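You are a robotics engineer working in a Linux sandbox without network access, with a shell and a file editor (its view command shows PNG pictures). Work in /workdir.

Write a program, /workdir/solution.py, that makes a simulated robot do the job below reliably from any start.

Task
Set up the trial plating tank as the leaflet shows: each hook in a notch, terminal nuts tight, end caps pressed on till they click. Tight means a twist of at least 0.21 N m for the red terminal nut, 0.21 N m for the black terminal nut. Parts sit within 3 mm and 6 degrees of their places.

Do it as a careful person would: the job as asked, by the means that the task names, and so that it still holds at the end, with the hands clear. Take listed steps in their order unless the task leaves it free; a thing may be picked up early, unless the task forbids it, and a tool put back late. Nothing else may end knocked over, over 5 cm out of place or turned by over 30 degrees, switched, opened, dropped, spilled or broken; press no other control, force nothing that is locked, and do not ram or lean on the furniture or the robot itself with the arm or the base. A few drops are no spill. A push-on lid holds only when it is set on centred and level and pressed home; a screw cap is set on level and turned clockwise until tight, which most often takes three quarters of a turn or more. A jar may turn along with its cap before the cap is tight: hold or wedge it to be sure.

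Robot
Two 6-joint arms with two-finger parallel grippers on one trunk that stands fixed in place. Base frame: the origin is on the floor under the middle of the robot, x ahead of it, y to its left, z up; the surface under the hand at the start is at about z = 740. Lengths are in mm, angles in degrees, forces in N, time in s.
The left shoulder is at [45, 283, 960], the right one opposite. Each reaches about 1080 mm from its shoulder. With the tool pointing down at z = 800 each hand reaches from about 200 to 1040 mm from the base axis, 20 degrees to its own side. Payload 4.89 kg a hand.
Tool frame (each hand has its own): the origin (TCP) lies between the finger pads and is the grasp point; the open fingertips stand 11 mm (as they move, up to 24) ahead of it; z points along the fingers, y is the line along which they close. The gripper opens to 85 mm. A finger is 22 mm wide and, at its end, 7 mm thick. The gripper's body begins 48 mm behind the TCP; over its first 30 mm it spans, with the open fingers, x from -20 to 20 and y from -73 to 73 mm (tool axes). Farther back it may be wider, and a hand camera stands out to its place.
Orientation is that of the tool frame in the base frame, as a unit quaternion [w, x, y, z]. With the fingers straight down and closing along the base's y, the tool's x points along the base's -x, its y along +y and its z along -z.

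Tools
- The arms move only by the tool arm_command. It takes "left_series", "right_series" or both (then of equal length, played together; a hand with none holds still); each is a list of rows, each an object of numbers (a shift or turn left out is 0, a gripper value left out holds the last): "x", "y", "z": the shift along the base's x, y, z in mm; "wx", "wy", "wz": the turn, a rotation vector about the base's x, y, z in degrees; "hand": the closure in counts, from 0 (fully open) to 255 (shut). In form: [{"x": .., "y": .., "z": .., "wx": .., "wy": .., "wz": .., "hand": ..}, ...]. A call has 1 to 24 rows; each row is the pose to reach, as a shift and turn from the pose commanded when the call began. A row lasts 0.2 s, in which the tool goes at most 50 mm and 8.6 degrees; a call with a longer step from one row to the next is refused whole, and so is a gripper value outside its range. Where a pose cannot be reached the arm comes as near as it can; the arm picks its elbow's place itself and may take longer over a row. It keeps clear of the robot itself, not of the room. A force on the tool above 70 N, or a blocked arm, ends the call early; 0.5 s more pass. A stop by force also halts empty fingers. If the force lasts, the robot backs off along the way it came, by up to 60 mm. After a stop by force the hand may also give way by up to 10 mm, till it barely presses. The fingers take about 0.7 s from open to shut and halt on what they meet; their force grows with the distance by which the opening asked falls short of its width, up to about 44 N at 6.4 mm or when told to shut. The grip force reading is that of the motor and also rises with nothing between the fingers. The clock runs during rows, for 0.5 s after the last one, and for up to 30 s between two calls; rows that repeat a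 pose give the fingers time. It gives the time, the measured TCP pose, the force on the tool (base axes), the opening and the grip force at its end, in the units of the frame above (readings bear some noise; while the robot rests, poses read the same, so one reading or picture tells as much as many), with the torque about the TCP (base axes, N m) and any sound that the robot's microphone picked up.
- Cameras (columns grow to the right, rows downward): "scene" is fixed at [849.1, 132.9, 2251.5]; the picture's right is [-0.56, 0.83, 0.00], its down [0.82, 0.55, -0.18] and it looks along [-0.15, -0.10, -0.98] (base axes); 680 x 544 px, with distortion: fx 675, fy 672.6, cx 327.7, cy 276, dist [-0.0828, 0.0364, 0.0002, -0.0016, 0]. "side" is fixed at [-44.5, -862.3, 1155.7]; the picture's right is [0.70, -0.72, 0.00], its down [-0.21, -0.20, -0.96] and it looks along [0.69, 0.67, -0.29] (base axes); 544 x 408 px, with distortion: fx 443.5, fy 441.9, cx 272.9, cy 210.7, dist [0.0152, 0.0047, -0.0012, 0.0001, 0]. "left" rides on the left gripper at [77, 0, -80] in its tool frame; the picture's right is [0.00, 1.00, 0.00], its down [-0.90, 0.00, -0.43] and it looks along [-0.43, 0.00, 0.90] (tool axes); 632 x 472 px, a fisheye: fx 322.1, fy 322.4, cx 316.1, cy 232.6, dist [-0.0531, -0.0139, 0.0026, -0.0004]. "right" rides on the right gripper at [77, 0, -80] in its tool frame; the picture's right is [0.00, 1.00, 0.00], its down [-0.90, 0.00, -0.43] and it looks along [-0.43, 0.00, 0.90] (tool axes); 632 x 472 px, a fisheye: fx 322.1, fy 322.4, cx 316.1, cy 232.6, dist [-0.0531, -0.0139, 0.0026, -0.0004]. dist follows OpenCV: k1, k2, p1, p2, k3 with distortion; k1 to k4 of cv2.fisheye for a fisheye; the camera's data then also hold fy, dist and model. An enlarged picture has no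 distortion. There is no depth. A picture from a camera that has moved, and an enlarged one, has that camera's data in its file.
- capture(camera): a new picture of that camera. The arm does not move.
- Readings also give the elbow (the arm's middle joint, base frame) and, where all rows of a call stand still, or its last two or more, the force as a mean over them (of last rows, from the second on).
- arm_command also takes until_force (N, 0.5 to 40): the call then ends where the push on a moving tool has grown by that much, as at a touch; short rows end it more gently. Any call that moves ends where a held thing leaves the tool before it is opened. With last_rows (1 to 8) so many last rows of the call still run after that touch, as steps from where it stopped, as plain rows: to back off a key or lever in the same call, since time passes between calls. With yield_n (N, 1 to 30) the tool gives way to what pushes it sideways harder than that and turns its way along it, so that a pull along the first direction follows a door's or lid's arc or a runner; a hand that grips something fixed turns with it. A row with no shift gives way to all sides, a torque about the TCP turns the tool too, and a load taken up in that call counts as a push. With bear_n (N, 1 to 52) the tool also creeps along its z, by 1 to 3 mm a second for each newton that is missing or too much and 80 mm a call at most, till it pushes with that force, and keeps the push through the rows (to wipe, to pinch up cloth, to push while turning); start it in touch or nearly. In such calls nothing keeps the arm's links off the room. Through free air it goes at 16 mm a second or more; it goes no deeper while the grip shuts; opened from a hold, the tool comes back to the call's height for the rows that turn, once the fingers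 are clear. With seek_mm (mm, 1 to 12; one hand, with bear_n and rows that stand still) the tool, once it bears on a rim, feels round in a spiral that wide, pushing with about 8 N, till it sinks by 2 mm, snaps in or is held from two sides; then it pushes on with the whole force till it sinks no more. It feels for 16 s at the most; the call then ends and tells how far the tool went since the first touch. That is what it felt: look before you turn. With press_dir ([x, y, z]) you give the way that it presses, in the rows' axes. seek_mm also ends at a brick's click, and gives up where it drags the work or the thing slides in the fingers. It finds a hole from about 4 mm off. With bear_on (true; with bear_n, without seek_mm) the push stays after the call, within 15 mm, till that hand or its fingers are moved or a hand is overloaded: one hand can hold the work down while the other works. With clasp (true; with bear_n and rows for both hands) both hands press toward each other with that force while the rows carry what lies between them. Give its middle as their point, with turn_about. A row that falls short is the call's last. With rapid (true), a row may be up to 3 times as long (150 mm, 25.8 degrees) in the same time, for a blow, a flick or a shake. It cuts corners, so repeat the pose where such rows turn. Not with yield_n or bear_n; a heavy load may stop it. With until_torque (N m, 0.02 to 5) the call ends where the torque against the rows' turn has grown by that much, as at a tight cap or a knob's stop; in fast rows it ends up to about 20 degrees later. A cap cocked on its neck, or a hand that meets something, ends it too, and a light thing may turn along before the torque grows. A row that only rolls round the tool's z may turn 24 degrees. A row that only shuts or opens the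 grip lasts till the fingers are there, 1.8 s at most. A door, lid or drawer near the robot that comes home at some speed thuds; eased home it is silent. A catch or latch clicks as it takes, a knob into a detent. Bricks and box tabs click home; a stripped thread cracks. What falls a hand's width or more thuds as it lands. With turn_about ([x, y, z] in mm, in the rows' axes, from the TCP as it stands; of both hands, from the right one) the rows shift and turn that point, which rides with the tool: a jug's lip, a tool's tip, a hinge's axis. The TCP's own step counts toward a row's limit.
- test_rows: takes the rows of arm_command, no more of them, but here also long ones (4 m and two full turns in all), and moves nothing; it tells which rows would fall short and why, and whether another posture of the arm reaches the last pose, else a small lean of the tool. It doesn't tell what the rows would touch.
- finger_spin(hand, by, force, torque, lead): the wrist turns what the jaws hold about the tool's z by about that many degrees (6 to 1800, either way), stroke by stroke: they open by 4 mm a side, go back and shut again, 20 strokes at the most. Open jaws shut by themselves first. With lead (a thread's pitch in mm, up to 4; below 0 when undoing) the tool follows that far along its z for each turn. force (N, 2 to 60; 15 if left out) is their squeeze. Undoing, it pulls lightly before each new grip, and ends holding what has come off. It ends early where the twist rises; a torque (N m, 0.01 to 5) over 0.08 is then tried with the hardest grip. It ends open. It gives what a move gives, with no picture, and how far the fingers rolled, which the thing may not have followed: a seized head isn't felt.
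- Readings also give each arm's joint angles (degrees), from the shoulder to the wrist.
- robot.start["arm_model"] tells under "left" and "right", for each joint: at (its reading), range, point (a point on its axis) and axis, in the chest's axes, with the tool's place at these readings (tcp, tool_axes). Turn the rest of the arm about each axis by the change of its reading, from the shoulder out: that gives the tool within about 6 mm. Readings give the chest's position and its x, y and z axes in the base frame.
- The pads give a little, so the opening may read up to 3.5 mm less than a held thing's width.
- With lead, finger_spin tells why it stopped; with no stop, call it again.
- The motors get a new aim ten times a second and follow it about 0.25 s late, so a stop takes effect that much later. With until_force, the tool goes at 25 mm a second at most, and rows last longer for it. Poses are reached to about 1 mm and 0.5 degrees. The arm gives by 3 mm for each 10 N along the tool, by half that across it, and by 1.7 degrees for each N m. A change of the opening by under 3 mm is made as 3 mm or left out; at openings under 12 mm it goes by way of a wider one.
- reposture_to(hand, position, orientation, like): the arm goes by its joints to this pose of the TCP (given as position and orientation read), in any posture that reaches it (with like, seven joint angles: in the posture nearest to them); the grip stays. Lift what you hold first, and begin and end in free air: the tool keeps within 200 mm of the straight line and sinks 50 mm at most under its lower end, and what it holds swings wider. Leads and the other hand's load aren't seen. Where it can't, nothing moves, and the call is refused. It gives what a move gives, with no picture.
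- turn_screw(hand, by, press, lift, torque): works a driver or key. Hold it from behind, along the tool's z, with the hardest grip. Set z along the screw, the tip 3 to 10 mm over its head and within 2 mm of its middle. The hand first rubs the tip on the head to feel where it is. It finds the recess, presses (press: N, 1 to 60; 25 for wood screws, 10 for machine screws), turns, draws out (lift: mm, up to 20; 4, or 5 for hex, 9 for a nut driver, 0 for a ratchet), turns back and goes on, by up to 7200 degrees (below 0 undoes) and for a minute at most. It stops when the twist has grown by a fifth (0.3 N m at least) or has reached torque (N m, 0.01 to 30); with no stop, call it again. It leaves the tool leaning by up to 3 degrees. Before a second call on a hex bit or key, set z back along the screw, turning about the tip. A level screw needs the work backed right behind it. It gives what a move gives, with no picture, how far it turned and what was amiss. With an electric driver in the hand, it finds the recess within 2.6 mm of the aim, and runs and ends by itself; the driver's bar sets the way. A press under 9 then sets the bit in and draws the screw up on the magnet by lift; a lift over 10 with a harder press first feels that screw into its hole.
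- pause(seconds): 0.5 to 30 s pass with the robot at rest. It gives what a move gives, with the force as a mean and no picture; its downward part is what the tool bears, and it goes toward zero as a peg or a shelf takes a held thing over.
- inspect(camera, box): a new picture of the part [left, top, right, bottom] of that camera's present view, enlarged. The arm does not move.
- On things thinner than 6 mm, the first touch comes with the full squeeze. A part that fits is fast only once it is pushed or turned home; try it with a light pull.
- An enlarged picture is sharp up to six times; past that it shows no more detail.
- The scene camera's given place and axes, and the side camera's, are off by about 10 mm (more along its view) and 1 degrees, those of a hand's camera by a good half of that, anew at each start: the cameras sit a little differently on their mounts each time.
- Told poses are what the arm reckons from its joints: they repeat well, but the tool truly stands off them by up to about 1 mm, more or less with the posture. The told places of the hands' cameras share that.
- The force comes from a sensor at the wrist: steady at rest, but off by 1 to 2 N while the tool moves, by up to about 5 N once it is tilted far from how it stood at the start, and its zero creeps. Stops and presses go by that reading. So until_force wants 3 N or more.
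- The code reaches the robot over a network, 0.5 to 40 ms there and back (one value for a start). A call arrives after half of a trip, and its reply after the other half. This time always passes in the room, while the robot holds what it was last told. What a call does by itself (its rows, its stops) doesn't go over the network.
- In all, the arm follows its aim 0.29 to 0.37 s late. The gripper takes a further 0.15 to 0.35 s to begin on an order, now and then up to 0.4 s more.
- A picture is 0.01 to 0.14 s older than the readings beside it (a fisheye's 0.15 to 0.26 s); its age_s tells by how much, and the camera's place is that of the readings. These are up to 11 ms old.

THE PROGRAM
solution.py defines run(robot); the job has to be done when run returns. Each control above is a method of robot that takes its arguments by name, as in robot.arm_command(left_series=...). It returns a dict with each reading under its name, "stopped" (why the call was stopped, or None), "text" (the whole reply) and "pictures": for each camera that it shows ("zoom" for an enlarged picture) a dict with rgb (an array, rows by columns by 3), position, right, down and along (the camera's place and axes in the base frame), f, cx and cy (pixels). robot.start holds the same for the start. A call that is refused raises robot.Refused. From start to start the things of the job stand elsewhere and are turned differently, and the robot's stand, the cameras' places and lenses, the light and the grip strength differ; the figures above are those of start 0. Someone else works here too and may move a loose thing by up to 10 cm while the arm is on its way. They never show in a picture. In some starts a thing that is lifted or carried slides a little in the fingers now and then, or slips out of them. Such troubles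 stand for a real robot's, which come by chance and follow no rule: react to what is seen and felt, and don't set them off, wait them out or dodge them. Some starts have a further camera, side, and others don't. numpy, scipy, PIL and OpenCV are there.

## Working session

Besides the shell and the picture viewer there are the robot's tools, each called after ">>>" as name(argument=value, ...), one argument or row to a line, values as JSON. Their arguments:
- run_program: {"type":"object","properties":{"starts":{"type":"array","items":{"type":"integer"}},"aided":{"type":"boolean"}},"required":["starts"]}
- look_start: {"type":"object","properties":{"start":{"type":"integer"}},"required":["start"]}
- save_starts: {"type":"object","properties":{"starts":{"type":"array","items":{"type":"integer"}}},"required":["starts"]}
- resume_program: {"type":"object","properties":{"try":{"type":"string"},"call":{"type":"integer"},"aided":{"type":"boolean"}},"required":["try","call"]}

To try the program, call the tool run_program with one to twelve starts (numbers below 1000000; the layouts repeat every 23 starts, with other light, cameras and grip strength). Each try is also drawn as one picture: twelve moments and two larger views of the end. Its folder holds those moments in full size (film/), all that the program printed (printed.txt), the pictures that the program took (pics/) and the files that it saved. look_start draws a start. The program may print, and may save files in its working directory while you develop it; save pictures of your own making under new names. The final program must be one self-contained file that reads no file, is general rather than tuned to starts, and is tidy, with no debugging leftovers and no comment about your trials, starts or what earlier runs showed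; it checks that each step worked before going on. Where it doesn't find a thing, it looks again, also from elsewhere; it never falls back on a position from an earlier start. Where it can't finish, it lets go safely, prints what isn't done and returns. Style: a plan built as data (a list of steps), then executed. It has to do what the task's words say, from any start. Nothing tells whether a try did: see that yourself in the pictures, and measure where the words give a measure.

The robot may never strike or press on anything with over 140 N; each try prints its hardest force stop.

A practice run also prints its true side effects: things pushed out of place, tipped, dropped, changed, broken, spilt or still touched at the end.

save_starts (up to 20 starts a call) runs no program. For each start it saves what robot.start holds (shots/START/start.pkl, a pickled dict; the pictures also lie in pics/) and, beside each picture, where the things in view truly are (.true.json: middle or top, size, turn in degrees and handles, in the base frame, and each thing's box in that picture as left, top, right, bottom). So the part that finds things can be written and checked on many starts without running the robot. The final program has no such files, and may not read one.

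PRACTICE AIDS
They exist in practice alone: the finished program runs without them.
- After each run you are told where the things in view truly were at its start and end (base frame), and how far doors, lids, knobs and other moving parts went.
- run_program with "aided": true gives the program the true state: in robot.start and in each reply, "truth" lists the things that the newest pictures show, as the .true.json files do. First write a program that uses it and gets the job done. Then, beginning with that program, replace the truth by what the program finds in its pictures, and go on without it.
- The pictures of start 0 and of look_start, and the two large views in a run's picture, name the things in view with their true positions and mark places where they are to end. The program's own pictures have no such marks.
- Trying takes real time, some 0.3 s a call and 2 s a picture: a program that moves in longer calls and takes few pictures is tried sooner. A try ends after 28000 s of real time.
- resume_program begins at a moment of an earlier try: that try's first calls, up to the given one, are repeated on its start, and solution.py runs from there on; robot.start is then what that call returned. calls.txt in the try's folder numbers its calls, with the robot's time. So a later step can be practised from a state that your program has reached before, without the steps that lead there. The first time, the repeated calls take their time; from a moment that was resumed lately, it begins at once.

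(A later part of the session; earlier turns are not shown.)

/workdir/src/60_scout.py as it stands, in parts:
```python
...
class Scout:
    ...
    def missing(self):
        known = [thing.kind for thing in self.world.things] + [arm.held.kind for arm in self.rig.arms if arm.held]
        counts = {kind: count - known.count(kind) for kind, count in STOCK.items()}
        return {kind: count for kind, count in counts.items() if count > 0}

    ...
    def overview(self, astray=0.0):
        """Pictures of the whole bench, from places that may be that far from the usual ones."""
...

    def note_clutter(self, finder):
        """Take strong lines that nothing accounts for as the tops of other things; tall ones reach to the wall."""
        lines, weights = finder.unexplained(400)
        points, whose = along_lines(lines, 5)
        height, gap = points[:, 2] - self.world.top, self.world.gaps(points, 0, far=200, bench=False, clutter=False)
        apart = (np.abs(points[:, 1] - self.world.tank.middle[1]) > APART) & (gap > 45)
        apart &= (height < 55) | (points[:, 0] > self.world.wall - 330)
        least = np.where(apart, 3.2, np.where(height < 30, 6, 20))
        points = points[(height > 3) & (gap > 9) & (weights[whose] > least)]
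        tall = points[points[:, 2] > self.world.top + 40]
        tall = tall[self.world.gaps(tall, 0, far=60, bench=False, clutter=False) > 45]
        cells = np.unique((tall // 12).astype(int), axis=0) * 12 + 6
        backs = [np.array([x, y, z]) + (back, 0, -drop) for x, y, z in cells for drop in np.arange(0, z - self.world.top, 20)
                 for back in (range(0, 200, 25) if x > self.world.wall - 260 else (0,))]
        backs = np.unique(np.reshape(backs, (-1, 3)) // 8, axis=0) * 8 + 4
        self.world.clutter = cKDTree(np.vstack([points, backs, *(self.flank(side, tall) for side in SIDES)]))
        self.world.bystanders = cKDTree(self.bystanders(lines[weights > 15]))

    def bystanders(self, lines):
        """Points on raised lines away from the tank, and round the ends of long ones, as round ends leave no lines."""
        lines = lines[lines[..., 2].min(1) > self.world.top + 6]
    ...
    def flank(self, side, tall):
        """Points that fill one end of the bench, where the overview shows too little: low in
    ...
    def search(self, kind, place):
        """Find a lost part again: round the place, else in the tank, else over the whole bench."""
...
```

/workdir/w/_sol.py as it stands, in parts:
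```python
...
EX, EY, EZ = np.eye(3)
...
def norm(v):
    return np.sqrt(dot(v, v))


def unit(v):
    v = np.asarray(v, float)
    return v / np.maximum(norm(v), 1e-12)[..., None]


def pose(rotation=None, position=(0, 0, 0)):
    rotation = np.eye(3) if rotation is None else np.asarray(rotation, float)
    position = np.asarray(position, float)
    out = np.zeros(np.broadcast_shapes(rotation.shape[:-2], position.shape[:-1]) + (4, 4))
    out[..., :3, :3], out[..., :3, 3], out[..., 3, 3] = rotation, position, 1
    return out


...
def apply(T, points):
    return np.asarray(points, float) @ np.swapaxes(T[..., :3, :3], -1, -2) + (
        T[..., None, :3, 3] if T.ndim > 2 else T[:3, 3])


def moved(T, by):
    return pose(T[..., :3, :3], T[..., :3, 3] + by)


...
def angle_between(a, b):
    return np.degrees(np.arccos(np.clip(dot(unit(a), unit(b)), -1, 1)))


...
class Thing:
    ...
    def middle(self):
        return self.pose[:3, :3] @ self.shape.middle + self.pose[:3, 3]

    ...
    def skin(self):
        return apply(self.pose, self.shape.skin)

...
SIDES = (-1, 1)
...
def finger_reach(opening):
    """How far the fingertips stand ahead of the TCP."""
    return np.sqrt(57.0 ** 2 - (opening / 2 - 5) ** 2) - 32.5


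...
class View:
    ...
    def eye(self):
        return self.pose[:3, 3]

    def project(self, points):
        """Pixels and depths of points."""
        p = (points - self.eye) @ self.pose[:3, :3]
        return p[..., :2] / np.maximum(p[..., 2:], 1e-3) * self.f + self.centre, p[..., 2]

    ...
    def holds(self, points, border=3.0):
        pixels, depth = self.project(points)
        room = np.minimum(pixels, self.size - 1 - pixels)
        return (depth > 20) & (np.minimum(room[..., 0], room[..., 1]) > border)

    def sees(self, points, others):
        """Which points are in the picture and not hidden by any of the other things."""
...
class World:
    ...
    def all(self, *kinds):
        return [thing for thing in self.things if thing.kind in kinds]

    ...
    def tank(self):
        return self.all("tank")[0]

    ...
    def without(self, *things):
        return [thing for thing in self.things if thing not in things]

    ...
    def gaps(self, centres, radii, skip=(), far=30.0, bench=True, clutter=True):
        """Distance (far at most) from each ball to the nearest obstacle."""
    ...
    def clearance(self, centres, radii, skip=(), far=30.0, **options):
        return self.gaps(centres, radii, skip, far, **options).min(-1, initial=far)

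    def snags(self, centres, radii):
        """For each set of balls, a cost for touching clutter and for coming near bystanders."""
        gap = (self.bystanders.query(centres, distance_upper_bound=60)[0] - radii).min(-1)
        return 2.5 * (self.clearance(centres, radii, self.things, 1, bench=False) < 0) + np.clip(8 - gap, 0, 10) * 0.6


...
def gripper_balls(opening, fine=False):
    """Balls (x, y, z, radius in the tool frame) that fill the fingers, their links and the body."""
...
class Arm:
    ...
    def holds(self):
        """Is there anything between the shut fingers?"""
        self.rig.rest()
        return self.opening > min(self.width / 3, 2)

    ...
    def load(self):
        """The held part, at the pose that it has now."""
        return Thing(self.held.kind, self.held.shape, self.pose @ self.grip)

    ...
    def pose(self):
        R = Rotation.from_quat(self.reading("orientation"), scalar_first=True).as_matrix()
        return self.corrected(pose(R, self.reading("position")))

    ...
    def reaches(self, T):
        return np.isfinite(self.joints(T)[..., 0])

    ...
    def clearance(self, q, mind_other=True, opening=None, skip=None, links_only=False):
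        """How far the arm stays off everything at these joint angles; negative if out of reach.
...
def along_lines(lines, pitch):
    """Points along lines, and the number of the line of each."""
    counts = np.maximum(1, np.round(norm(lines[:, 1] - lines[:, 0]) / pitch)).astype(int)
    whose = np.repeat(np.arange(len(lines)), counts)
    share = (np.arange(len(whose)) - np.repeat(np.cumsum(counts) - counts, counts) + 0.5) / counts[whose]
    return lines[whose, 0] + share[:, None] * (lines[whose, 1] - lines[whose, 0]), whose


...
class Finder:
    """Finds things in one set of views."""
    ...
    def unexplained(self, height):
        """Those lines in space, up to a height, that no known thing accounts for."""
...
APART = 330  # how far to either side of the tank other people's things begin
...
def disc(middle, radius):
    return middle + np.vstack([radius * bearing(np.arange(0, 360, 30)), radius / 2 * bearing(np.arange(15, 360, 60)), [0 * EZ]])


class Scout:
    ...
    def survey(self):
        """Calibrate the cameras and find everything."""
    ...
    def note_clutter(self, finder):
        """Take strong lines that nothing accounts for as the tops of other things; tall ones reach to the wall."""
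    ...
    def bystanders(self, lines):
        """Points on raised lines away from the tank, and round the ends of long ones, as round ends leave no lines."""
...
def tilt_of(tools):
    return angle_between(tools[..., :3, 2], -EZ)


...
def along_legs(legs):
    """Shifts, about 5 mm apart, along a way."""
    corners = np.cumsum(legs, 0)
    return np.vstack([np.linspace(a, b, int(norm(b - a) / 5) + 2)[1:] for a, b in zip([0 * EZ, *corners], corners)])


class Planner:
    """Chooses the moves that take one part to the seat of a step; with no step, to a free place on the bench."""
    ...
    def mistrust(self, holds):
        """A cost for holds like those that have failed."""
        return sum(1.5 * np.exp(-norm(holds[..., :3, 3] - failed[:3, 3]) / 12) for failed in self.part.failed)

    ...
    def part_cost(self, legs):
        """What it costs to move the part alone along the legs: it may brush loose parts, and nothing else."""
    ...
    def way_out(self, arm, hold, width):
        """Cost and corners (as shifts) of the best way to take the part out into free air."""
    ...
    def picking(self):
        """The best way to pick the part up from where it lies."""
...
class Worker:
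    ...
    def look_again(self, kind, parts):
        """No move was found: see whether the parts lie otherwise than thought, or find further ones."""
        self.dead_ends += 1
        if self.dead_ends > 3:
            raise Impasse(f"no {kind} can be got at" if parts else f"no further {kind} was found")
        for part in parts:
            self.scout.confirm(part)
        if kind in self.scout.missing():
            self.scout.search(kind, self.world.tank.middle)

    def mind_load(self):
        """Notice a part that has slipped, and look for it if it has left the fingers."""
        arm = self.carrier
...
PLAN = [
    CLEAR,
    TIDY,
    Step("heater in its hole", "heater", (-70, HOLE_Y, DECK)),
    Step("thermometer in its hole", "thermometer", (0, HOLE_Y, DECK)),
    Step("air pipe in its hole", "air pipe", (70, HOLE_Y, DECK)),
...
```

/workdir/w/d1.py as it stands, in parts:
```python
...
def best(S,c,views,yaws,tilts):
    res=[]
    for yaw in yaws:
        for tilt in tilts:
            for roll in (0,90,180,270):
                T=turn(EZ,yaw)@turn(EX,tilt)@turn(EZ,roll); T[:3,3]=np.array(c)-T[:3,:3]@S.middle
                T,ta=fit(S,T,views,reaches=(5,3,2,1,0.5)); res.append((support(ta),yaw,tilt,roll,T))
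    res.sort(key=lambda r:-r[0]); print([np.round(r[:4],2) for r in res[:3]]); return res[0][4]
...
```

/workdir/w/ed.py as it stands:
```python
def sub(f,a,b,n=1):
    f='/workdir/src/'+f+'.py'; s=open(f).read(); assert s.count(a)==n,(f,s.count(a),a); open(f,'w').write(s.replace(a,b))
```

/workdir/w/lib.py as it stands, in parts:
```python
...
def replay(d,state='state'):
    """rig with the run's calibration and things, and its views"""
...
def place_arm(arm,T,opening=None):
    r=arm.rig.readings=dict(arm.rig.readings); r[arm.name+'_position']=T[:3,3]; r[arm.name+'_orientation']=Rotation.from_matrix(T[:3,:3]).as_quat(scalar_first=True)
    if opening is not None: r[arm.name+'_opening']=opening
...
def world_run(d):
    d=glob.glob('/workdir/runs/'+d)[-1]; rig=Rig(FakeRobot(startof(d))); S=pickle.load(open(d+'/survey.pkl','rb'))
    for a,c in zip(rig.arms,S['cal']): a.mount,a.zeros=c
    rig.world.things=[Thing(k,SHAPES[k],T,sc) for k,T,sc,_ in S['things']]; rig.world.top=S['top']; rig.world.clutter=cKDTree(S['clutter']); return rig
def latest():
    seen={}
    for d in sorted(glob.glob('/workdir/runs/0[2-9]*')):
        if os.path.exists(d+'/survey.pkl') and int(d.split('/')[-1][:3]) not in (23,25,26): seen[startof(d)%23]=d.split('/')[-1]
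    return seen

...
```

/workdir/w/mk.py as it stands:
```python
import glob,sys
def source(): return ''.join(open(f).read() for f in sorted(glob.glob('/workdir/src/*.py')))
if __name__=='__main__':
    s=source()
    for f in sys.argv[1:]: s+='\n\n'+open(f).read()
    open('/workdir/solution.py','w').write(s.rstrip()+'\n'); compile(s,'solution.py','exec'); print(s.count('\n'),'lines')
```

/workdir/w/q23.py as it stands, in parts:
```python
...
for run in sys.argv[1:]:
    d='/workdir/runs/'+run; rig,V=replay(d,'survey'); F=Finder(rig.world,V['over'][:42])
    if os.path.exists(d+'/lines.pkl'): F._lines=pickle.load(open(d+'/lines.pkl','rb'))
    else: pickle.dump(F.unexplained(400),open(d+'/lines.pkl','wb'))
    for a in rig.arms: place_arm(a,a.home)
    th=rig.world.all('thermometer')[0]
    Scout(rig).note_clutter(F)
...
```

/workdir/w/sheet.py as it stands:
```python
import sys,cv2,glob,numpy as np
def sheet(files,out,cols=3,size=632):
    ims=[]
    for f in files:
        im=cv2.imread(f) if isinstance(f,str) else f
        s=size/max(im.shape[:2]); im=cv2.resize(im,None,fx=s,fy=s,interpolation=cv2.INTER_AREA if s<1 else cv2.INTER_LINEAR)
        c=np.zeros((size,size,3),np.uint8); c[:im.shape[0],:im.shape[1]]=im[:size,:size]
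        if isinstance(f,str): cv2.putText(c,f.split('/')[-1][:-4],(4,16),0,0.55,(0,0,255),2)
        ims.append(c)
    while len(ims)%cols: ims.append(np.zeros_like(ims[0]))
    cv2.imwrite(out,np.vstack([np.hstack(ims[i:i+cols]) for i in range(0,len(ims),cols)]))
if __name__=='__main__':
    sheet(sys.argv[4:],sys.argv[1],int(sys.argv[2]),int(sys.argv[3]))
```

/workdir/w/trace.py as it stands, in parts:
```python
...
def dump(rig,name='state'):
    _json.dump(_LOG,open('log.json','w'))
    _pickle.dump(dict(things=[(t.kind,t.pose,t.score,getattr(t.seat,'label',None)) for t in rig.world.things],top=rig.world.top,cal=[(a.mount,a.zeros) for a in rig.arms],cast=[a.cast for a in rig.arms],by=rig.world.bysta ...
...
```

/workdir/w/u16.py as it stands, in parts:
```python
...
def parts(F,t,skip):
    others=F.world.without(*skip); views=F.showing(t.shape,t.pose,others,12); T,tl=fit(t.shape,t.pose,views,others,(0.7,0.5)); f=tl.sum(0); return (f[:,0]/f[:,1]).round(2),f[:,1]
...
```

View /workdir/w/a.png

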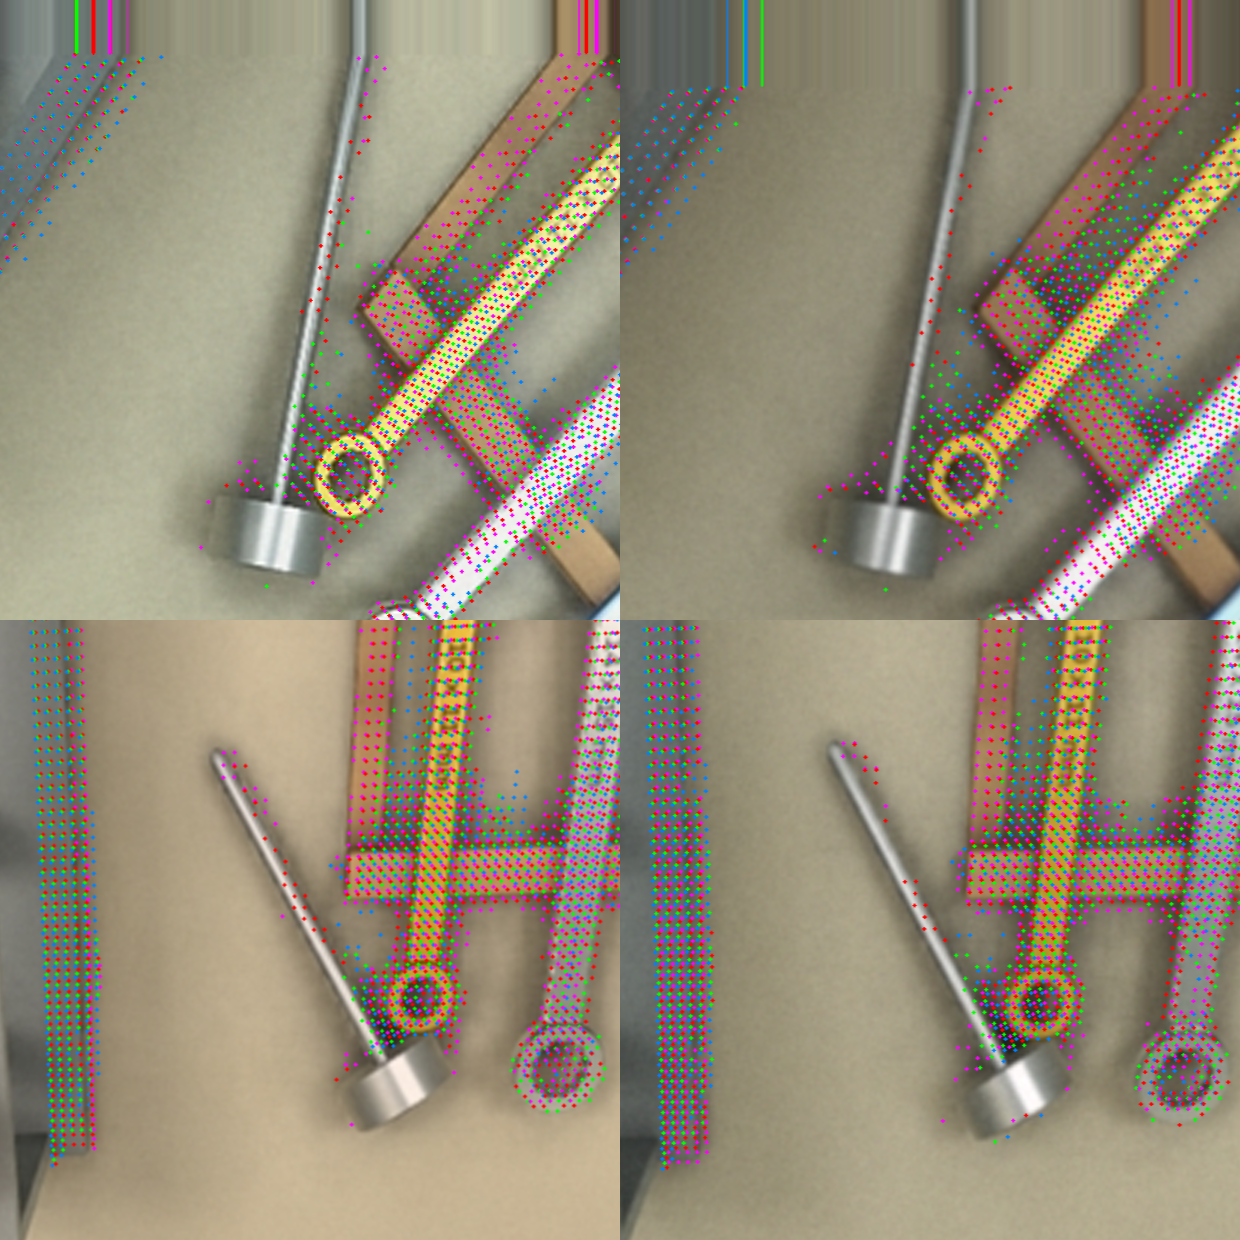

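```bash
cd /workdir/w; export OMP_NUM_THREADS=1 OPENBLAS_NUM_THREADS=1; R="024_start41 027_start64 029_start87 030_start110"; cat > e1.py <<'E'
from ed import sub
sub('60_scout','''    def bystanders(self, lines):
        """Points on raised lines away from the tank, and round the ends of long ones, as round ends leave no lines."""
        lines = lines[lines[..., 2].min(1) > self.world.top + 6]
        long = lines[norm(lines[:, 1] - lines[:, 0]) > 50]
        ends = disc((long + 18 * unit(long - long[:, ::-1]))[:, :, None], 11)
        points = np.vstack([along_lines(lines, 4)[0], ends.reshape(-1, 3)])
        points = points[np.abs(points[:, 1] - self.world.tank.middle[1]) > APART]
        return points[self.world.gaps(points, 0, bench=False, clutter=False) > 4]
''','''    def bystanders(self, lines, views):
        """Points on raised lines away from the tank. Round things leave no lines, so that near the
        loose parts the space round these points is filled wherever no view shows bare bench."""
        world = self.world
        points = along_lines(lines[lines[..., 2].min(1) > world.top + 6], 4)[0]
        points = points[np.abs(points[:, 1] - world.tank.middle[1]) > APART]
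        points = points[world.gaps(points, 0, bench=False, clutter=False) > 4]
        near = world.gaps(points, 0, world.without(*world.loose), 70, bench=False, clutter=False) < 70
        around = np.mgrid[-10:11, -10:11].reshape(2, -1).T
        columns = 3 * np.unique((points[near, None, :2] // 3 + around).reshape(-1, 2), axis=0)
        cells = np.vstack([np.c_[columns, np.full(len(columns), world.top + z)] for z in (10, 16, 22)])
        return np.vstack([points, cells[filled(world, views, cells)]])
''')
sub('60_scout','cKDTree(self.bystanders(lines[weights > 15]))','cKDTree(self.bystanders(lines[weights > 15], finder.views))')
sub('55_detect','''def colours_at(points, views, others):''','''def filled(world, views, cells):
    """Through which cells hardly any view shows the bare bench, though no known thing is in the way."""
    votes, voters = np.zeros((2, len(cells)))
    for view in views:
        behind = cells + (cells - view.eye) * ((cells[:, 2] - world.top) / (view.eye[2] - cells[:, 2]))[:, None]
        seen = view.sees(behind, world.things)
        if seen.any():
            image = np.log(cv2.GaussianBlur(view.rgb, (0, 0), 1) + np.float32(8))
            columns, rows = view.project(cells[seen])[0].round().astype(int).T
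            edges = cv2.morphologyEx(image, cv2.MORPH_GRADIENT, np.ones((3, 3)))[rows, columns].max(1)
            change = image[rows, columns] - np.median(image[::8, ::8], (0, 1))
            shade = change.mean(1)
            votes[seen] += (norm(change - shade[:, None]) > 0.08) | (np.abs(shade + 0.15) > 0.35) | (edges > 0.08)
            voters += seen
    return (votes > 0.85 * voters) & (voters > 3)


def colours_at(points, views, others):''')
sub('30_world','np.clip(8 - gap, 0, 10) * 0.6','np.clip(6 - gap, 0, 10) * 0.8')
E
python3 e1.py; python3 lib.py; python3 q23.py $R | sed 's/np.float64//g'; cat > q26.py <<'E'
from lib import *
ims=[]
for run in sys.argv[1:]:
    d='/workdir/runs/'+run; rig,V=replay(d,'survey'); W=rig.world; F=Finder(rig.world,V['over'][:42]); F._lines=pickle.load(open(d+'/lines.pkl','rb'))
    th=W.all('thermometer')[0]; t0=time.time(); Scout(rig).note_clutter(F); print(time.time()-t0); P=W.bystanders.data
    v=min(V['over'][:42],key=lambda v:angle_between(v.eye-th.middle,EZ)+100*(not v.holds(th.middle[None],60)[0]))
    im=cv2.resize(v.rgb[:,:,::-1].copy(),None,fx=3,fy=3,interpolation=cv2.INTER_CUBIC)
    for p,z in zip(v.project(P)[0],P[:,2]-W.top): cv2.circle(im,tuple(((p*3+1)*16).astype(int)),22,[(255,0,255),(0,0,255),(0,255,0),(255,128,0)][int(np.clip(round((z-10)/6),0,3))],-1,cv2.LINE_AA,4)
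    ims.append(cv2.getRectSubPix(im,(500,500),tuple(map(float,v.project(th.middle)[0]*3))))
cv2.imwrite('/workdir/w/a.png',np.vstack([np.hstack(ims[i:i+2]) for i in range(0,len(ims),2)]))
E
python3 q26.py $R
```

```text
024_start41 8935 2668 pick l c7.8 w32 g14 tip[2, -3, 8] rel75 tilt30 out[[0, 0, 70]] [(6.4), (4.8), (1.8), (0.4)] 0.9
027_start64 8987 3271 pick l c11.1 w32 g14 tip[1, -1, 8] rel60 tilt36 out[[0, 0, 5], [73, -20, 110]] [(8.1), (8.4), (2.3), (3.8)] 0.8
029_start87 8473 3377 pick l c7.8 w32 g14 tip[2, -3, 8] rel75 tilt30 out[[0, 0, 70]] [(6.2), (5.0), (1.1), (0.4)] 0.9
030_start110 8351 3223 pick l c7.8 w32 g14 tip[2, -3, 8] rel75 tilt30 out[[0, 0, 70]] [(6.4), (4.8), (0.8), (0.3)] 0.8
0.18367815017700195Traceback (most recent call last):
  File "/workdir/w/q26.py", line 8, in <module>
    for p,z in zip(v.project(P)[0],P[:,2]-W.top): cv2.circle(im,tuple(((p*3+1)*16).astype(int)),22,[(255,0,255),(0,0,255),(0,255,0),(255,128,0)][int(np.clip(round((z-10)/6),0,3))],-1,cv2.LINE_AA,4)
                                                  ~~~~~~~~~~^^^^^^^^^^^^^^^^^^^^^^^^^^^^^^^^^^^^^^^^^^^^^^^^^^^^^^^^^^^^^^^^^^^^^^^^^^^^^^^^^^^^^^^^^^^^^^^^^^^^^^^^^^^^^^^^^^^^^^^^^^^^^^^^^^^^^^^^^
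cv2.error: OpenCV(4.12.0) :-1: error: (-5:Bad argument) in function 'circle'
> Overload resolution failed:
>  - Can't parse 'center'. Sequence item with index 0 has a wrong type
>  - Can't parse 'center'. Sequence item with index 0 has a wrong type
```

```bash
cd /workdir/w; export OMP_NUM_THREADS=1 OPENBLAS_NUM_THREADS=1; R="024_start41 027_start64 029_start87 030_start110"; cat > e1.py <<'E'
from ed import sub
sub('30_world','''    def snags(self, centres, radii):
        """For each set of balls, a cost for touching clutter and for coming near bystanders."""
        gap = (self.bystanders.query(centres, distance_upper_bound=60)[0] - radii).min(-1)
        return 2.5 * (self.clearance(centres, radii, self.things, 1, bench=False) < 0) + np.clip(6 - gap, 0, 10) * 0.8
''','''    def snags(self, centres, radii):
        """For each set of balls, a cost for touching clutter."""
        return 2.5 * (self.clearance(centres, radii, self.things, 1, bench=False) < 0)

    def intrusion(self, centres, radii):
        """For each set of balls, a cost for coming near bystanders."""
        gap = (self.bystanders.query(centres, distance_upper_bound=30)[0] - radii).min(-1)
        return np.clip(5 - gap, 0, 10)
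''')
sub('70_grips','''                cost += 3 * np.abs(tools[k, 2, 1]) * (abs(self.part.pose[2, 2]) < 0.3) + self.mistrust(self.holds[numbers[k]])
                options += [(c, arm, j, gape) for c, j in zip(cost, numbers[k]) if np.isfinite(c)]
                k = k[~np.isfinite(cost)]
''','''                cost += 3 * np.abs(tools[k, 2, 1]) * (abs(self.part.pose[2, 2]) < 0.3) + self.mistrust(self.holds[numbers[k]])
                balls = np.vstack([gripper_balls(width + more, True)[::3] for more in (0, gape)])
                usable, intrusion = np.isfinite(cost), np.full(len(k), np.inf)
                intrusion[usable] = self.world.intrusion(apply(tools[k[usable]], balls[:, :3]), balls[:, 3])
                options += [(c, arm, j, gape) for c, j in zip((cost + intrusion)[usable], numbers[k[usable]])]
                k = k[intrusion > 1]
''')
sub('75_room','2 * world.snags(skin, 3).max()','2 * (world.snags(skin, 3) + world.intrusion(skin, 3)).max()')
E
python3 e1.py; python3 lib.py; python3 q23.py $R | sed 's/np.float64//g'; sed -i 's/P=W.bystanders.data$/P=W.bystanders.data; P=P[norm(P-th.middle)<90]/' q26.py; python3 q26.py $R
```

```text
024_start41 8935 2668 pick l c8.3 w32 g14 tip[1, -1, 8] rel60 tilt36 out[[0, 0, 70]] [(9.5), (7.4), (5.3), (2.8)] 1.0
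027_start64 8987 3271 pick l c12.5 w32 g14 tip[-1, 2, 10] rel60 tilt36 out[[0, 0, 4], [-1, 40, 4], [-1, 40, 74]] [(10.2), (11.4), (5.5), (6.8)] 0.8
029_start87 8473 3377 pick l c9.7 w32 g14 tip[-1, 2, 10] rel75 tilt30 out[[0, 0, 70]] [(10.7), (10.2), (6.0), (5.1)] 0.9
030_start110 8351 3223 pick l c9.6 w32 g14 tip[-1, 2, 10] rel60 tilt36 out[[0, 0, 70]] [(10.4), (10.6), (5.7), (5.9)] 0.9
0.20113420486450195
0.2280879020690918
0.22131037712097168
0.3296985626220703
```

View /workdir/w/a.png

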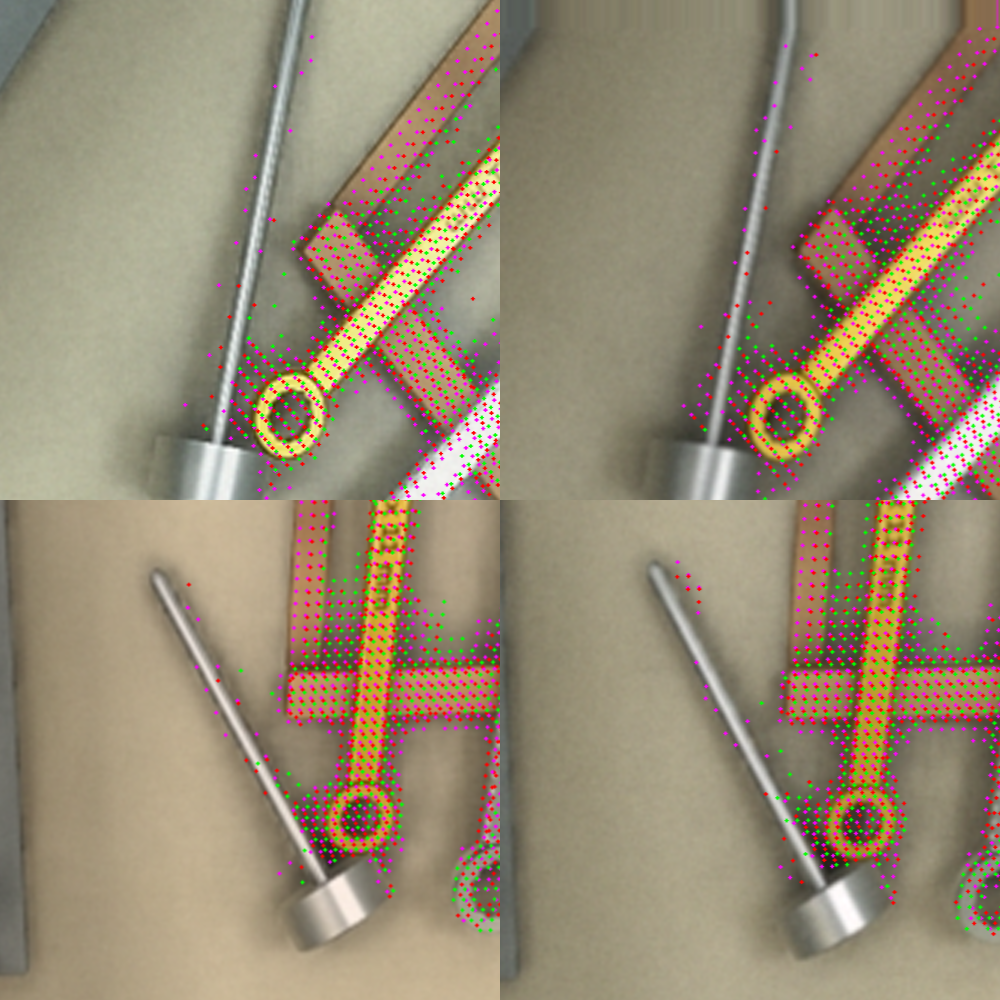

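```bash
cd /workdir/w; export OMP_NUM_THREADS=1 OPENBLAS_NUM_THREADS=1; R="024_start41 027_start64 029_start87 030_start110"; cat > e1.py <<'E'
from ed import sub
sub('60_scout','''        return np.vstack([points, cells[filled(world, views, cells)]])
''','''        cells = cells[world.gaps(cells, 0, bench=False, clutter=False) > 6]
        return np.vstack([points, cells[filled(world, views, cells)]])
''')
sub('70_grips','''                cost = norm(np.array(legs)).sum() / 400 + 0.15 * len(legs) + 2 * brushed
''','''                cost = norm(np.array(legs)).sum() / 400 + 0.15 * len(legs) + 2 * brushed
                cost += self.world.intrusion(skin + shifts[:, None], -1).max()
''')
E
python3 e1.py; python3 lib.py; python3 q23.py $R | sed 's/np.float64//g'; cat > q27.py <<'E'
from lib import *
for d in sorted(glob.glob('/workdir/runs/0[23][079]_start*')):
    if not os.path.exists(d+'/survey.pkl') or int(d.split('/')[-1][:3])<27: continue
    rig=world_run(d.split('/')[-1]); W=rig.world; P=W.clutter.data
    P=P[(P[:,2]>W.top+45)&(np.abs(P%4).max(1)>1e-6)&(np.abs((P[:,0]-W.front)%30)>1e-6)]
    ts=W.without(*W.all('shelf','leaflet'))
    dxy=np.min([cdist(P[:,:2],t.skin[::5,:2]).min(1) for t in ts],0) if len(P) else np.zeros(0)
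    g=W.gaps(P,0,far=200,bench=False,clutter=False)
    k=(dxy<60)&(g>20)
    print(d.split('/')[-1],len(P),k.sum(),(dxy[k]<10).sum(),(np.unique(P[k]//50,axis=0)*50+25).astype(int).tolist()[:5])
E
python3 q27.py
```

```text
024_start41 8935 2576 pick l c8.9 w32 g14 tip[2, -3, 8] rel75 tilt30 out[[0, 0, 3], [109, 69, 20], [109, 69, 90]] [(6.9), (4.8), (5.0), (0.4)] 1.5
027_start64 8987 3165 pick l c13.1 w32 g14 tip[1, -1, 8] rel60 tilt36 out[[0, 0, 4], [21, -34, 4], [21, -34, 74]] [(10.5), (8.4), (8.6), (3.8)] 1.3
029_start87 8473 3275 pick l c8.4 w32 g14 tip[2, -3, 8] rel75 tilt30 out[[0, 0, 3], [109, 69, 20], [109, 69, 90]] [(6.6), (5.0), (4.5), (0.4)] 1.2
030_start110 8351 3023 pick l c9.0 w32 g14 tip[2, -3, 8] rel75 tilt30 out[[0, 0, 3], [110, 68, 19], [110, 68, 89]] [(6.6), (4.8), (4.7), (0.3)] 1.3
027_start55 441 0 0 []
027_start56 224 0 0 []
027_start57 245 18 0 [[625, 375, 775], [675, 375, 775]]
027_start58 235 0 0 []
027_start59 224 9 0 [[525, -375, 775]]
027_start60 443 5 3 [[775, 425, 825], [825, -375, 925]]
027_start61 522 0 0 []
027_start62 441 7 0 [[625, 525, 775]]
027_start63 651 0 0 []
027_start64 398 9 3 [[625, 425, 775], [725, 425, 1075]]
027_start65 170 5 0 [[675, 375, 775], [725, 375, 775]]
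027_start66 518 6 0 [[625, 575, 775], [675, 575, 775]]
029_start77 254 0 0 []
029_start78 512 0 0 []
029_start79 170 7 0 [[825, 275, 825], [875, 275, 775], [875, 275, 825]]
029_start80 297 10 0 [[625, 425, 775], [675, 375, 775], [675, 425, 775]]
029_start81 297 0 0 []
029_start82 219 8 0 [[675, 375, 775]]
029_start83 372 7 4 [[625, 475, 775], [825, -375, 825], [875, -375, 825]]
029_start84 494 0 0 []
029_start85 438 0 0 []
029_start86 543 0 0 []
029_start87 367 0 0 []
029_start88 197 0 0 []
030_start110 320 4 0 [[625, 425, 775]]
030_start89 513 0 0 []
030_start90 573 0 0 []
030_start91 379 0 0 []
030_start92 360 26 0 [[625, 425, 775], [675, 425, 775], [725, 425, 775]]
030_start93 446 0 0 []
030_start94 316 2 0 [[675, 425, 775]]
030_start95 596 1 1 [[725, 375, 975]]
030_start96 377 0 0 []
030_start97 350 9 0 [[725, -425, 775], [725, -375, 775]]
030_start98 312 7 0 [[775, 525, 775], [825, 525, 775]]
030_start99 176 0 0 []
```

```bash
cd /workdir/w; export OMP_NUM_THREADS=1 OPENBLAS_NUM_THREADS=1; R="024_start41 027_start64 029_start87 030_start110"; cat > e1.py <<'E'
from ed import sub
sub('60_scout','''        cells = cells[world.gaps(cells, 0, bench=False, clutter=False) > 6]
        return np.vstack([points, cells[filled(world, views, cells)]])
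''','''        cells = cells[filled(world, views, cells)]
        return np.vstack([points, cells[cKDTree(cells).query_ball_point(cells, 4.5, return_length=True) > 5]])
''')
sub('70_grips','for z in (-30, -60)]','for z in (-30, -55, -80)]')
sub('70_grips','''            cost = self.part_cost(legs)
            if cost >= best[0]:
                continue
            shifts = along_legs(legs)
            tools = moved(tool, shifts[::-2])
            if (arm.reaches(tools).all() and''','''            cost = self.part_cost(legs)
            if cost >= best[0]:
                continue
            shifts = along_legs(legs)
            tools = moved(tool, shifts[::-2])
            cost += self.world.intrusion(apply(tools, balls[::3, :3]), balls[::3, 3] - 2).max()
            if (cost < best[0] and arm.reaches(tools).all() and''')
E
python3 e1.py; python3 lib.py; python3 q23.py $R | sed 's/np.float64//g'; sed -n 1,83p ../src/15_models.py | grep -n -i "thermo\|heater\|air pipe"
```

```text
024_start41 8935 2340 pick l c7.4 w6 g14 tip[0, -1, -81] rel60 tilt22 out[[0, 0, 4], [6, -10, 4], [6, -10, 74]] [(7.4), (32.0), (12.0), (32.3)] 1.3
027_start64 8987 2923 pick l c13.0 w32 g14 tip[1, -1, 8] rel60 tilt36 out[[0, 0, 4], [21, -34, 4], [21, -34, 74]] [(9.6), (8.4), (5.9), (3.8)] 2.6
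029_start87 8473 3055 pick l c7.2 w6 g14 tip[0, -4, -81] rel75 tilt7 out[[0, 0, 70]] [(7.8), (43.1), (13.6), (43.3)] 0.9
030_start110 8351 2773 pick l c7.0 w6 g14 tip[0, -4, -81] rel75 tilt8 out[[0, 0, 4], [12, 0, 4], [12, 0, 74]] [(7.8), (42.9), (13.6), (43.1)] 1.0
63:    "heater": turned((-98, 3.4), (-91.5, 6.8), (0, 6.8), (0, 13), (27.6, 13), (29.6, 11), more=PINS),
64:    "thermometer": turned((-99, 1.5), (-94.5, 2.95), (0, 2.95), (0, 16), (14.2, 16)),
65:    "air pipe": turned((-98.5, 4), (-94.3, 7.6), (-80, 7.6), (-77.5, 3.9), (0, 3.9), (0, 12), (15.7, 12), (17.8, 10),
77:INSTRUMENTS, BARS = ("heater", "thermometer", "air pipe"), ("anode bar", "cathode bar")
80:STOCK = {**dict.fromkeys(FIXTURES, 1), "heater": 1, "air pipe": 1, "anode bar": 2, "cathode bar": 1,
81:         "panel": 3, "anode": 4, "red nut": 2, "black nut": 1, "thermometer": 1, "cap": 3}
```

```bash
cd /workdir/w; export OMP_NUM_THREADS=1 OPENBLAS_NUM_THREADS=1; R="024_start41 027_start64 029_start87 030_start110"; cat > e1.py <<'E'
from ed import sub
s=open('../src/60_scout.py').read()
a=s.index('    def note_clutter'); b=s.index('    def bystanders')
new='''    def note_clutter(self, finder):
        """Take strong lines that nothing accounts for as the tops of other things, unless they hang
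        in the air over a known one. Tall things near the wall reach back to it."""
        world, (lines, weights) = self.world, finder.unexplained(400)
        points, whose = along_lines(lines, 5)
        height, gap = points[:, 2] - world.top, world.gaps(points, 0, far=200, bench=False, clutter=False)
        apart = (np.abs(points[:, 1] - world.tank.middle[1]) > APART) & (gap > 45)
        apart &= (height < 55) | (points[:, 0] > world.wall - 330)
        least = np.where(apart, 3.2, np.where(height < 30, 6, 20))
        real, aloft = (height > 3) & (gap > 9) & (weights[whose] > least), (height > 40) & (gap > 45)
        low, tall = points[real & ~aloft], points[real & aloft]
        plumb = np.linspace(tall, tall * (1, 1, 0) + world.top * EZ, 30, axis=1)
        tall = tall[world.clearance(plumb, 0, world.all("shelf", "leaflet"), bench=False, clutter=False) > 20]
        backs = [np.array([x, y, z]) + (back, 0, -drop) for x, y, z in np.unique(tall // 12, axis=0) * 12 + 6
                 for drop in np.arange(0, z - world.top, 20) for back in range(0, 200 if x > world.wall - 260 else 1, 25)]
        backs = np.unique(np.reshape(backs, (-1, 3)) // 8, axis=0) * 8 + 4
        world.clutter = cKDTree(np.vstack([low, tall, backs, *(self.flank(side, tall) for side in SIDES)]))
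        world.bystanders = cKDTree(self.bystanders(lines[weights > 15], finder.views))

'''
open('../src/60_scout.py','w').write(s[:a]+new+s[b:])
sub('80_work','''        """No move was found: see whether the parts lie otherwise than thought, or find further ones."""''','''        """No move was found: see whether the parts and the clutter lie otherwise than thought, or find further parts."""''')
sub('80_work','''        if kind in self.scout.missing():
            self.scout.search(kind, self.world.tank.middle)
''','''        if kind in self.scout.missing():
            self.scout.search(kind, self.world.tank.middle)
        elif self.dead_ends > 1:
            self.scout.note_clutter(Finder(self.world, self.scout.overview(50)))
''')
sub('80_work','if self.dead_ends > 3:','if self.dead_ends > 4:')
E
python3 e1.py; python3 lib.py; python3 q23.py $R | sed 's/np.float64//g'; cat > q20.py <<'E'
from lib import *
d='/workdir/runs/030_start95'; rig,V=replay(d,'survey'); F=Finder(rig.world,V['over'][:42])
for a in rig.arms: place_arm(a,a.home)
h=rig.world.all('heater')[0]
print(len(rig.world.clutter.data),Planner(rig,h,PLAN[2]).picking().cost)
Scout(rig).note_clutter(F); print(len(rig.world.clutter.data),rig.world.bystanders.n,Planner(rig,h,PLAN[2]).picking().cost)
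E
python3 q20.py
```

```text
024_start41 8935 2340 pick l c7.4 w6 g14 tip[0, -1, -81] rel60 tilt22 out[[0, 0, 4], [6, -10, 4], [6, -10, 74]] [(7.4), (32.0), (12.0), (32.3)] 1.3
027_start64 8952 2923 pick l c9.9 w6 g14 tip[0, -4, -81] rel75 tilt7 out[[0, 0, 4], [12, 0, 4], [12, 0, 74]] [(7.9), (43.2), (13.7), (43.5)] 2.0
029_start87 8473 3055 pick l c7.2 w6 g14 tip[0, -4, -81] rel75 tilt7 out[[0, 0, 70]] [(7.8), (43.1), (13.6), (43.3)] 1.0
030_start110 8351 2773 pick l c7.0 w6 g14 tip[0, -4, -81] rel75 tilt8 out[[0, 0, 4], [12, 0, 4], [12, 0, 74]] [(7.8), (42.9), (13.6), (43.1)] 0.9
9924 inf
9912 1343 1.0967131484835881
```

```bash
cd /workdir/w; export OMP_NUM_THREADS=1 OPENBLAS_NUM_THREADS=1; cat > q28.py <<'E'
from lib import *
def desc(m):
    if not m.action: return 'NONE'
    h=m.hold; tip=h[:3,3]+h[:3,2]*finger_reach(m.width)
    return f"c{m.cost:.1f} w{m.width:.0f} g{m.gape:.0f} tip{tip.round().astype(int).tolist()} tilt{tilt_of(m.pose@h):.0f} out{m.way_out[-1].round().astype(int).tolist()}".replace(', ',',')
L=latest(); par=int(sys.argv[1])
for lay in sorted(L)[par::2]:
    run=L[lay]; d='/workdir/runs/'+run; rig,V=replay(d,'survey'); W=rig.world; F=Finder(W,V['over'][:42])
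    if os.path.exists(d+'/lines.pkl'): F._lines=pickle.load(open(d+'/lines.pkl','rb'))
    else: pickle.dump(F.unexplained(400),open(d+'/lines.pkl','wb'))
    for a in rig.arms: place_arm(a,a.home)
    n0=len(W.clutter.data); Scout(rig).note_clutter(F); by=W.bystanders; out=f'{lay} {run} {n0} {W.clutter.n} {by.n}'
    for p in W.loose:
        g=by.query(p.skin)[0].min()
        if g<60:
            step=next(s for s in PLAN if s.kind==p.kind)
            W.bystanders=by; a=Planner(rig,p,step).picking(); W.bystanders=cKDTree(np.zeros((0,3))); b=Planner(rig,p,step).picking()
            out+=f'\n   {p.kind} gap{g:.0f} '+(f'{desc(a)} | {desc(b)}' if not abs(a.cost-b.cost)<0.05 else 'same')
    print(out,flush=True)
E
(python3 q28.py 0 > o0.txt 2>&1 &  python3 q28.py 1 > o1.txt 2>&1; wait); cat o0.txt o1.txt
```

```text
0 030_start92 8803 8805 2613
   cathode bar gap2 c3.5 w13 g14 tip[-13,0,4] tilt15 out[-10,-7,74] | c1.3 w13 g14 tip[-1,0,4] tilt15 out[0,0,70]
2 030_start94 8810 8810 2399
   anode bar gap3 c8.4 w13 g14 tip[-64,0,4] tilt15 out[-10,-6,74] | c6.4 w13 g14 tip[-64,0,4] tilt15 out[0,0,70]
4 030_start96 8197 8214 447
   panel gap32 same
   anode gap3 c7.4 w38 g14 tip[0,0,-68] tilt2 out[3,12,74] | c4.0 w38 g14 tip[0,0,-50] tilt2 out[0,0,70]
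6 030_start98 9794 9794 2084
   thermometer gap25 same
8 029_start77 8056 8056 1037
   panel gap49 same
   anode gap54 same
   anode gap5 c7.3 w38 g14 tip[0,6,-48] tilt2 out[-125,19,101] | c4.0 w38 g14 tip[0,0,-50] tilt2 out[0,0,70]
   red nut gap33 same
10 029_start79 7959 7944 640
12 029_start81 8117 8117 317
14 029_start83 8740 8646 2569
   cathode bar gap1 c7.8 w13 g14 tip[37,0,5] tilt30 out[-11,-6,74] | c3.3 w13 g14 tip[12,0,7] tilt45 out[0,0,70]
16 029_start85 9144 9144 2141
   thermometer gap1 c7.6 w6 g14 tip[0,0,-48] tilt0 out[-8,9,74] | c5.4 w6 g14 tip[0,0,-48] tilt0 out[0,0,70]
18 030_start110 8348 8351 2773
   panel gap26 NONE | NONE
   anode gap7 same
   anode gap2 c9.3 w20 g14 tip[0,0,-5] tilt7 out[0,40,74] | c6.1 w20 g14 tip[0,-8,-7] tilt7 out[6,10,74]
   thermometer gap2 c7.0 w6 g14 tip[0,-4,-81] tilt8 out[12,0,74] | c4.8 w6 g14 tip[0,-7,-32] tilt8 out[0,0,70]
   red nut gap3 c3.6 w27 g14 tip[0,0,7] tilt1 out[0,0,70] | c2.9 w27 g14 tip[0,0,7] tilt1 out[0,0,70]
20 030_start89 9231 9233 3012
   thermometer gap2 c7.4 w32 g14 tip[0,-3,6] tilt46 out[0,0,140] | c3.9 w32 g14 tip[0,-3,6] tilt46 out[0,0,140]
22 030_start91 9488 9490 504
1 030_start93 12387 12387 2815
   thermometer gap2 c5.0 w6 g14 tip[0,-7,-28] tilt8 out[0,0,70] | c4.9 w6 g14 tip[0,-7,-32] tilt22 out[0,0,70]
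3 030_start95 9924 9912 1343
   thermometer gap46 same
5 030_start97 8515 8494 400
7 030_start99 8448 8447 2675
   thermometer gap1 c10.8 w6 g14 tip[1,1,-31] tilt48 out[0,0,70] | c3.8 w32 g14 tip[0,-5,4] tilt37 out[0,0,70]
9 029_start78 8997 8989 399
11 029_start80 9286 9288 3176
   thermometer gap2 c10.5 w6 g7 tip[0,2,-81] tilt38 out[0,0,70] | c6.0 w6 g14 tip[0,-1,-80] tilt23 out[0,0,70]
13 029_start82 8962 8962 2400
   thermometer gap3 c8.5 w6 g14 tip[0,-7,-55] tilt12 out[3,40,162] | c5.7 w6 g14 tip[0,-7,-55] tilt12 out[3,40,144]
15 029_start84 10340 10340 1784
   cathode bar gap48 same
17 029_start86 10160 10160 556
19 029_start88 7765 7766 526
21 030_start90 9703 9703 1802
   anode gap2 c5.9 w20 g14 tip[0,-1,5] tilt33 out[-10,-6,74] | c2.7 w20 g14 tip[0,-7,-1] tilt33 out[0,0,140]
   thermometer gap4 c6.1 w6 g14 tip[-3,-2,-24] tilt30 out[0,0,70] | c5.4 w6 g14 tip[-3,-2,-24] tilt30 out[0,0,70]
```

```bash
cd /workdir/w; export OMP_NUM_THREADS=1 OPENBLAS_NUM_THREADS=1; cat > q26.py <<'E'
from lib import *
ims=[]; L=latest()
for a in sys.argv[1:]:
    lay,kind=a.split(':'); run=L[int(lay)]
    d='/workdir/runs/'+run; rig,V=replay(d,'survey'); W=rig.world; F=Finder(rig.world,V['over'][:42]); F._lines=pickle.load(open(d+'/lines.pkl','rb'))
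    Scout(rig).note_clutter(F); P=W.bystanders.data
    th=min([t for t in W.loose if t.kind.startswith(kind.replace('_',' '))],key=lambda t:W.bystanders.query(t.skin)[0].min())
    c=th.skin[W.bystanders.query(th.skin)[0].argmin()]; P=P[norm(P-c)<90]
    v=min(V['over'][:42],key=lambda v:angle_between(v.eye-c,EZ)+100*(not v.holds(c[None],70)[0]))
    im=cv2.resize(v.rgb[:,:,::-1].copy(),None,fx=2.5,fy=2.5,interpolation=cv2.INTER_CUBIC)
    for p,z in zip(v.project(P)[0],P[:,2]-W.top): cv2.circle(im,tuple(((p*2.5+0.75)*16).astype(int)),18,[(255,0,255),(0,0,255),(0,255,0),(255,128,0)][int(np.clip(round((z-10)/6),0,3))],-1,cv2.LINE_AA,4)
    im=cv2.getRectSubPix(im,(400,400),tuple(map(float,v.project(c)[0]*2.5))); cv2.putText(im,a,(5,18),0,0.6,(0,255,255),2); ims.append(im)
while len(ims)%3: ims.append(ims[0]*0)
cv2.imwrite('/workdir/w/a.png',np.vstack([np.hstack(ims[i:i+3]) for i in range(0,len(ims),3)]))
E
python3 q26.py 0:cath 4:anode 8:anode 14:cath 16:therm 7:therm 11:therm 13:therm 21:anode
```

```text
(no output)
```

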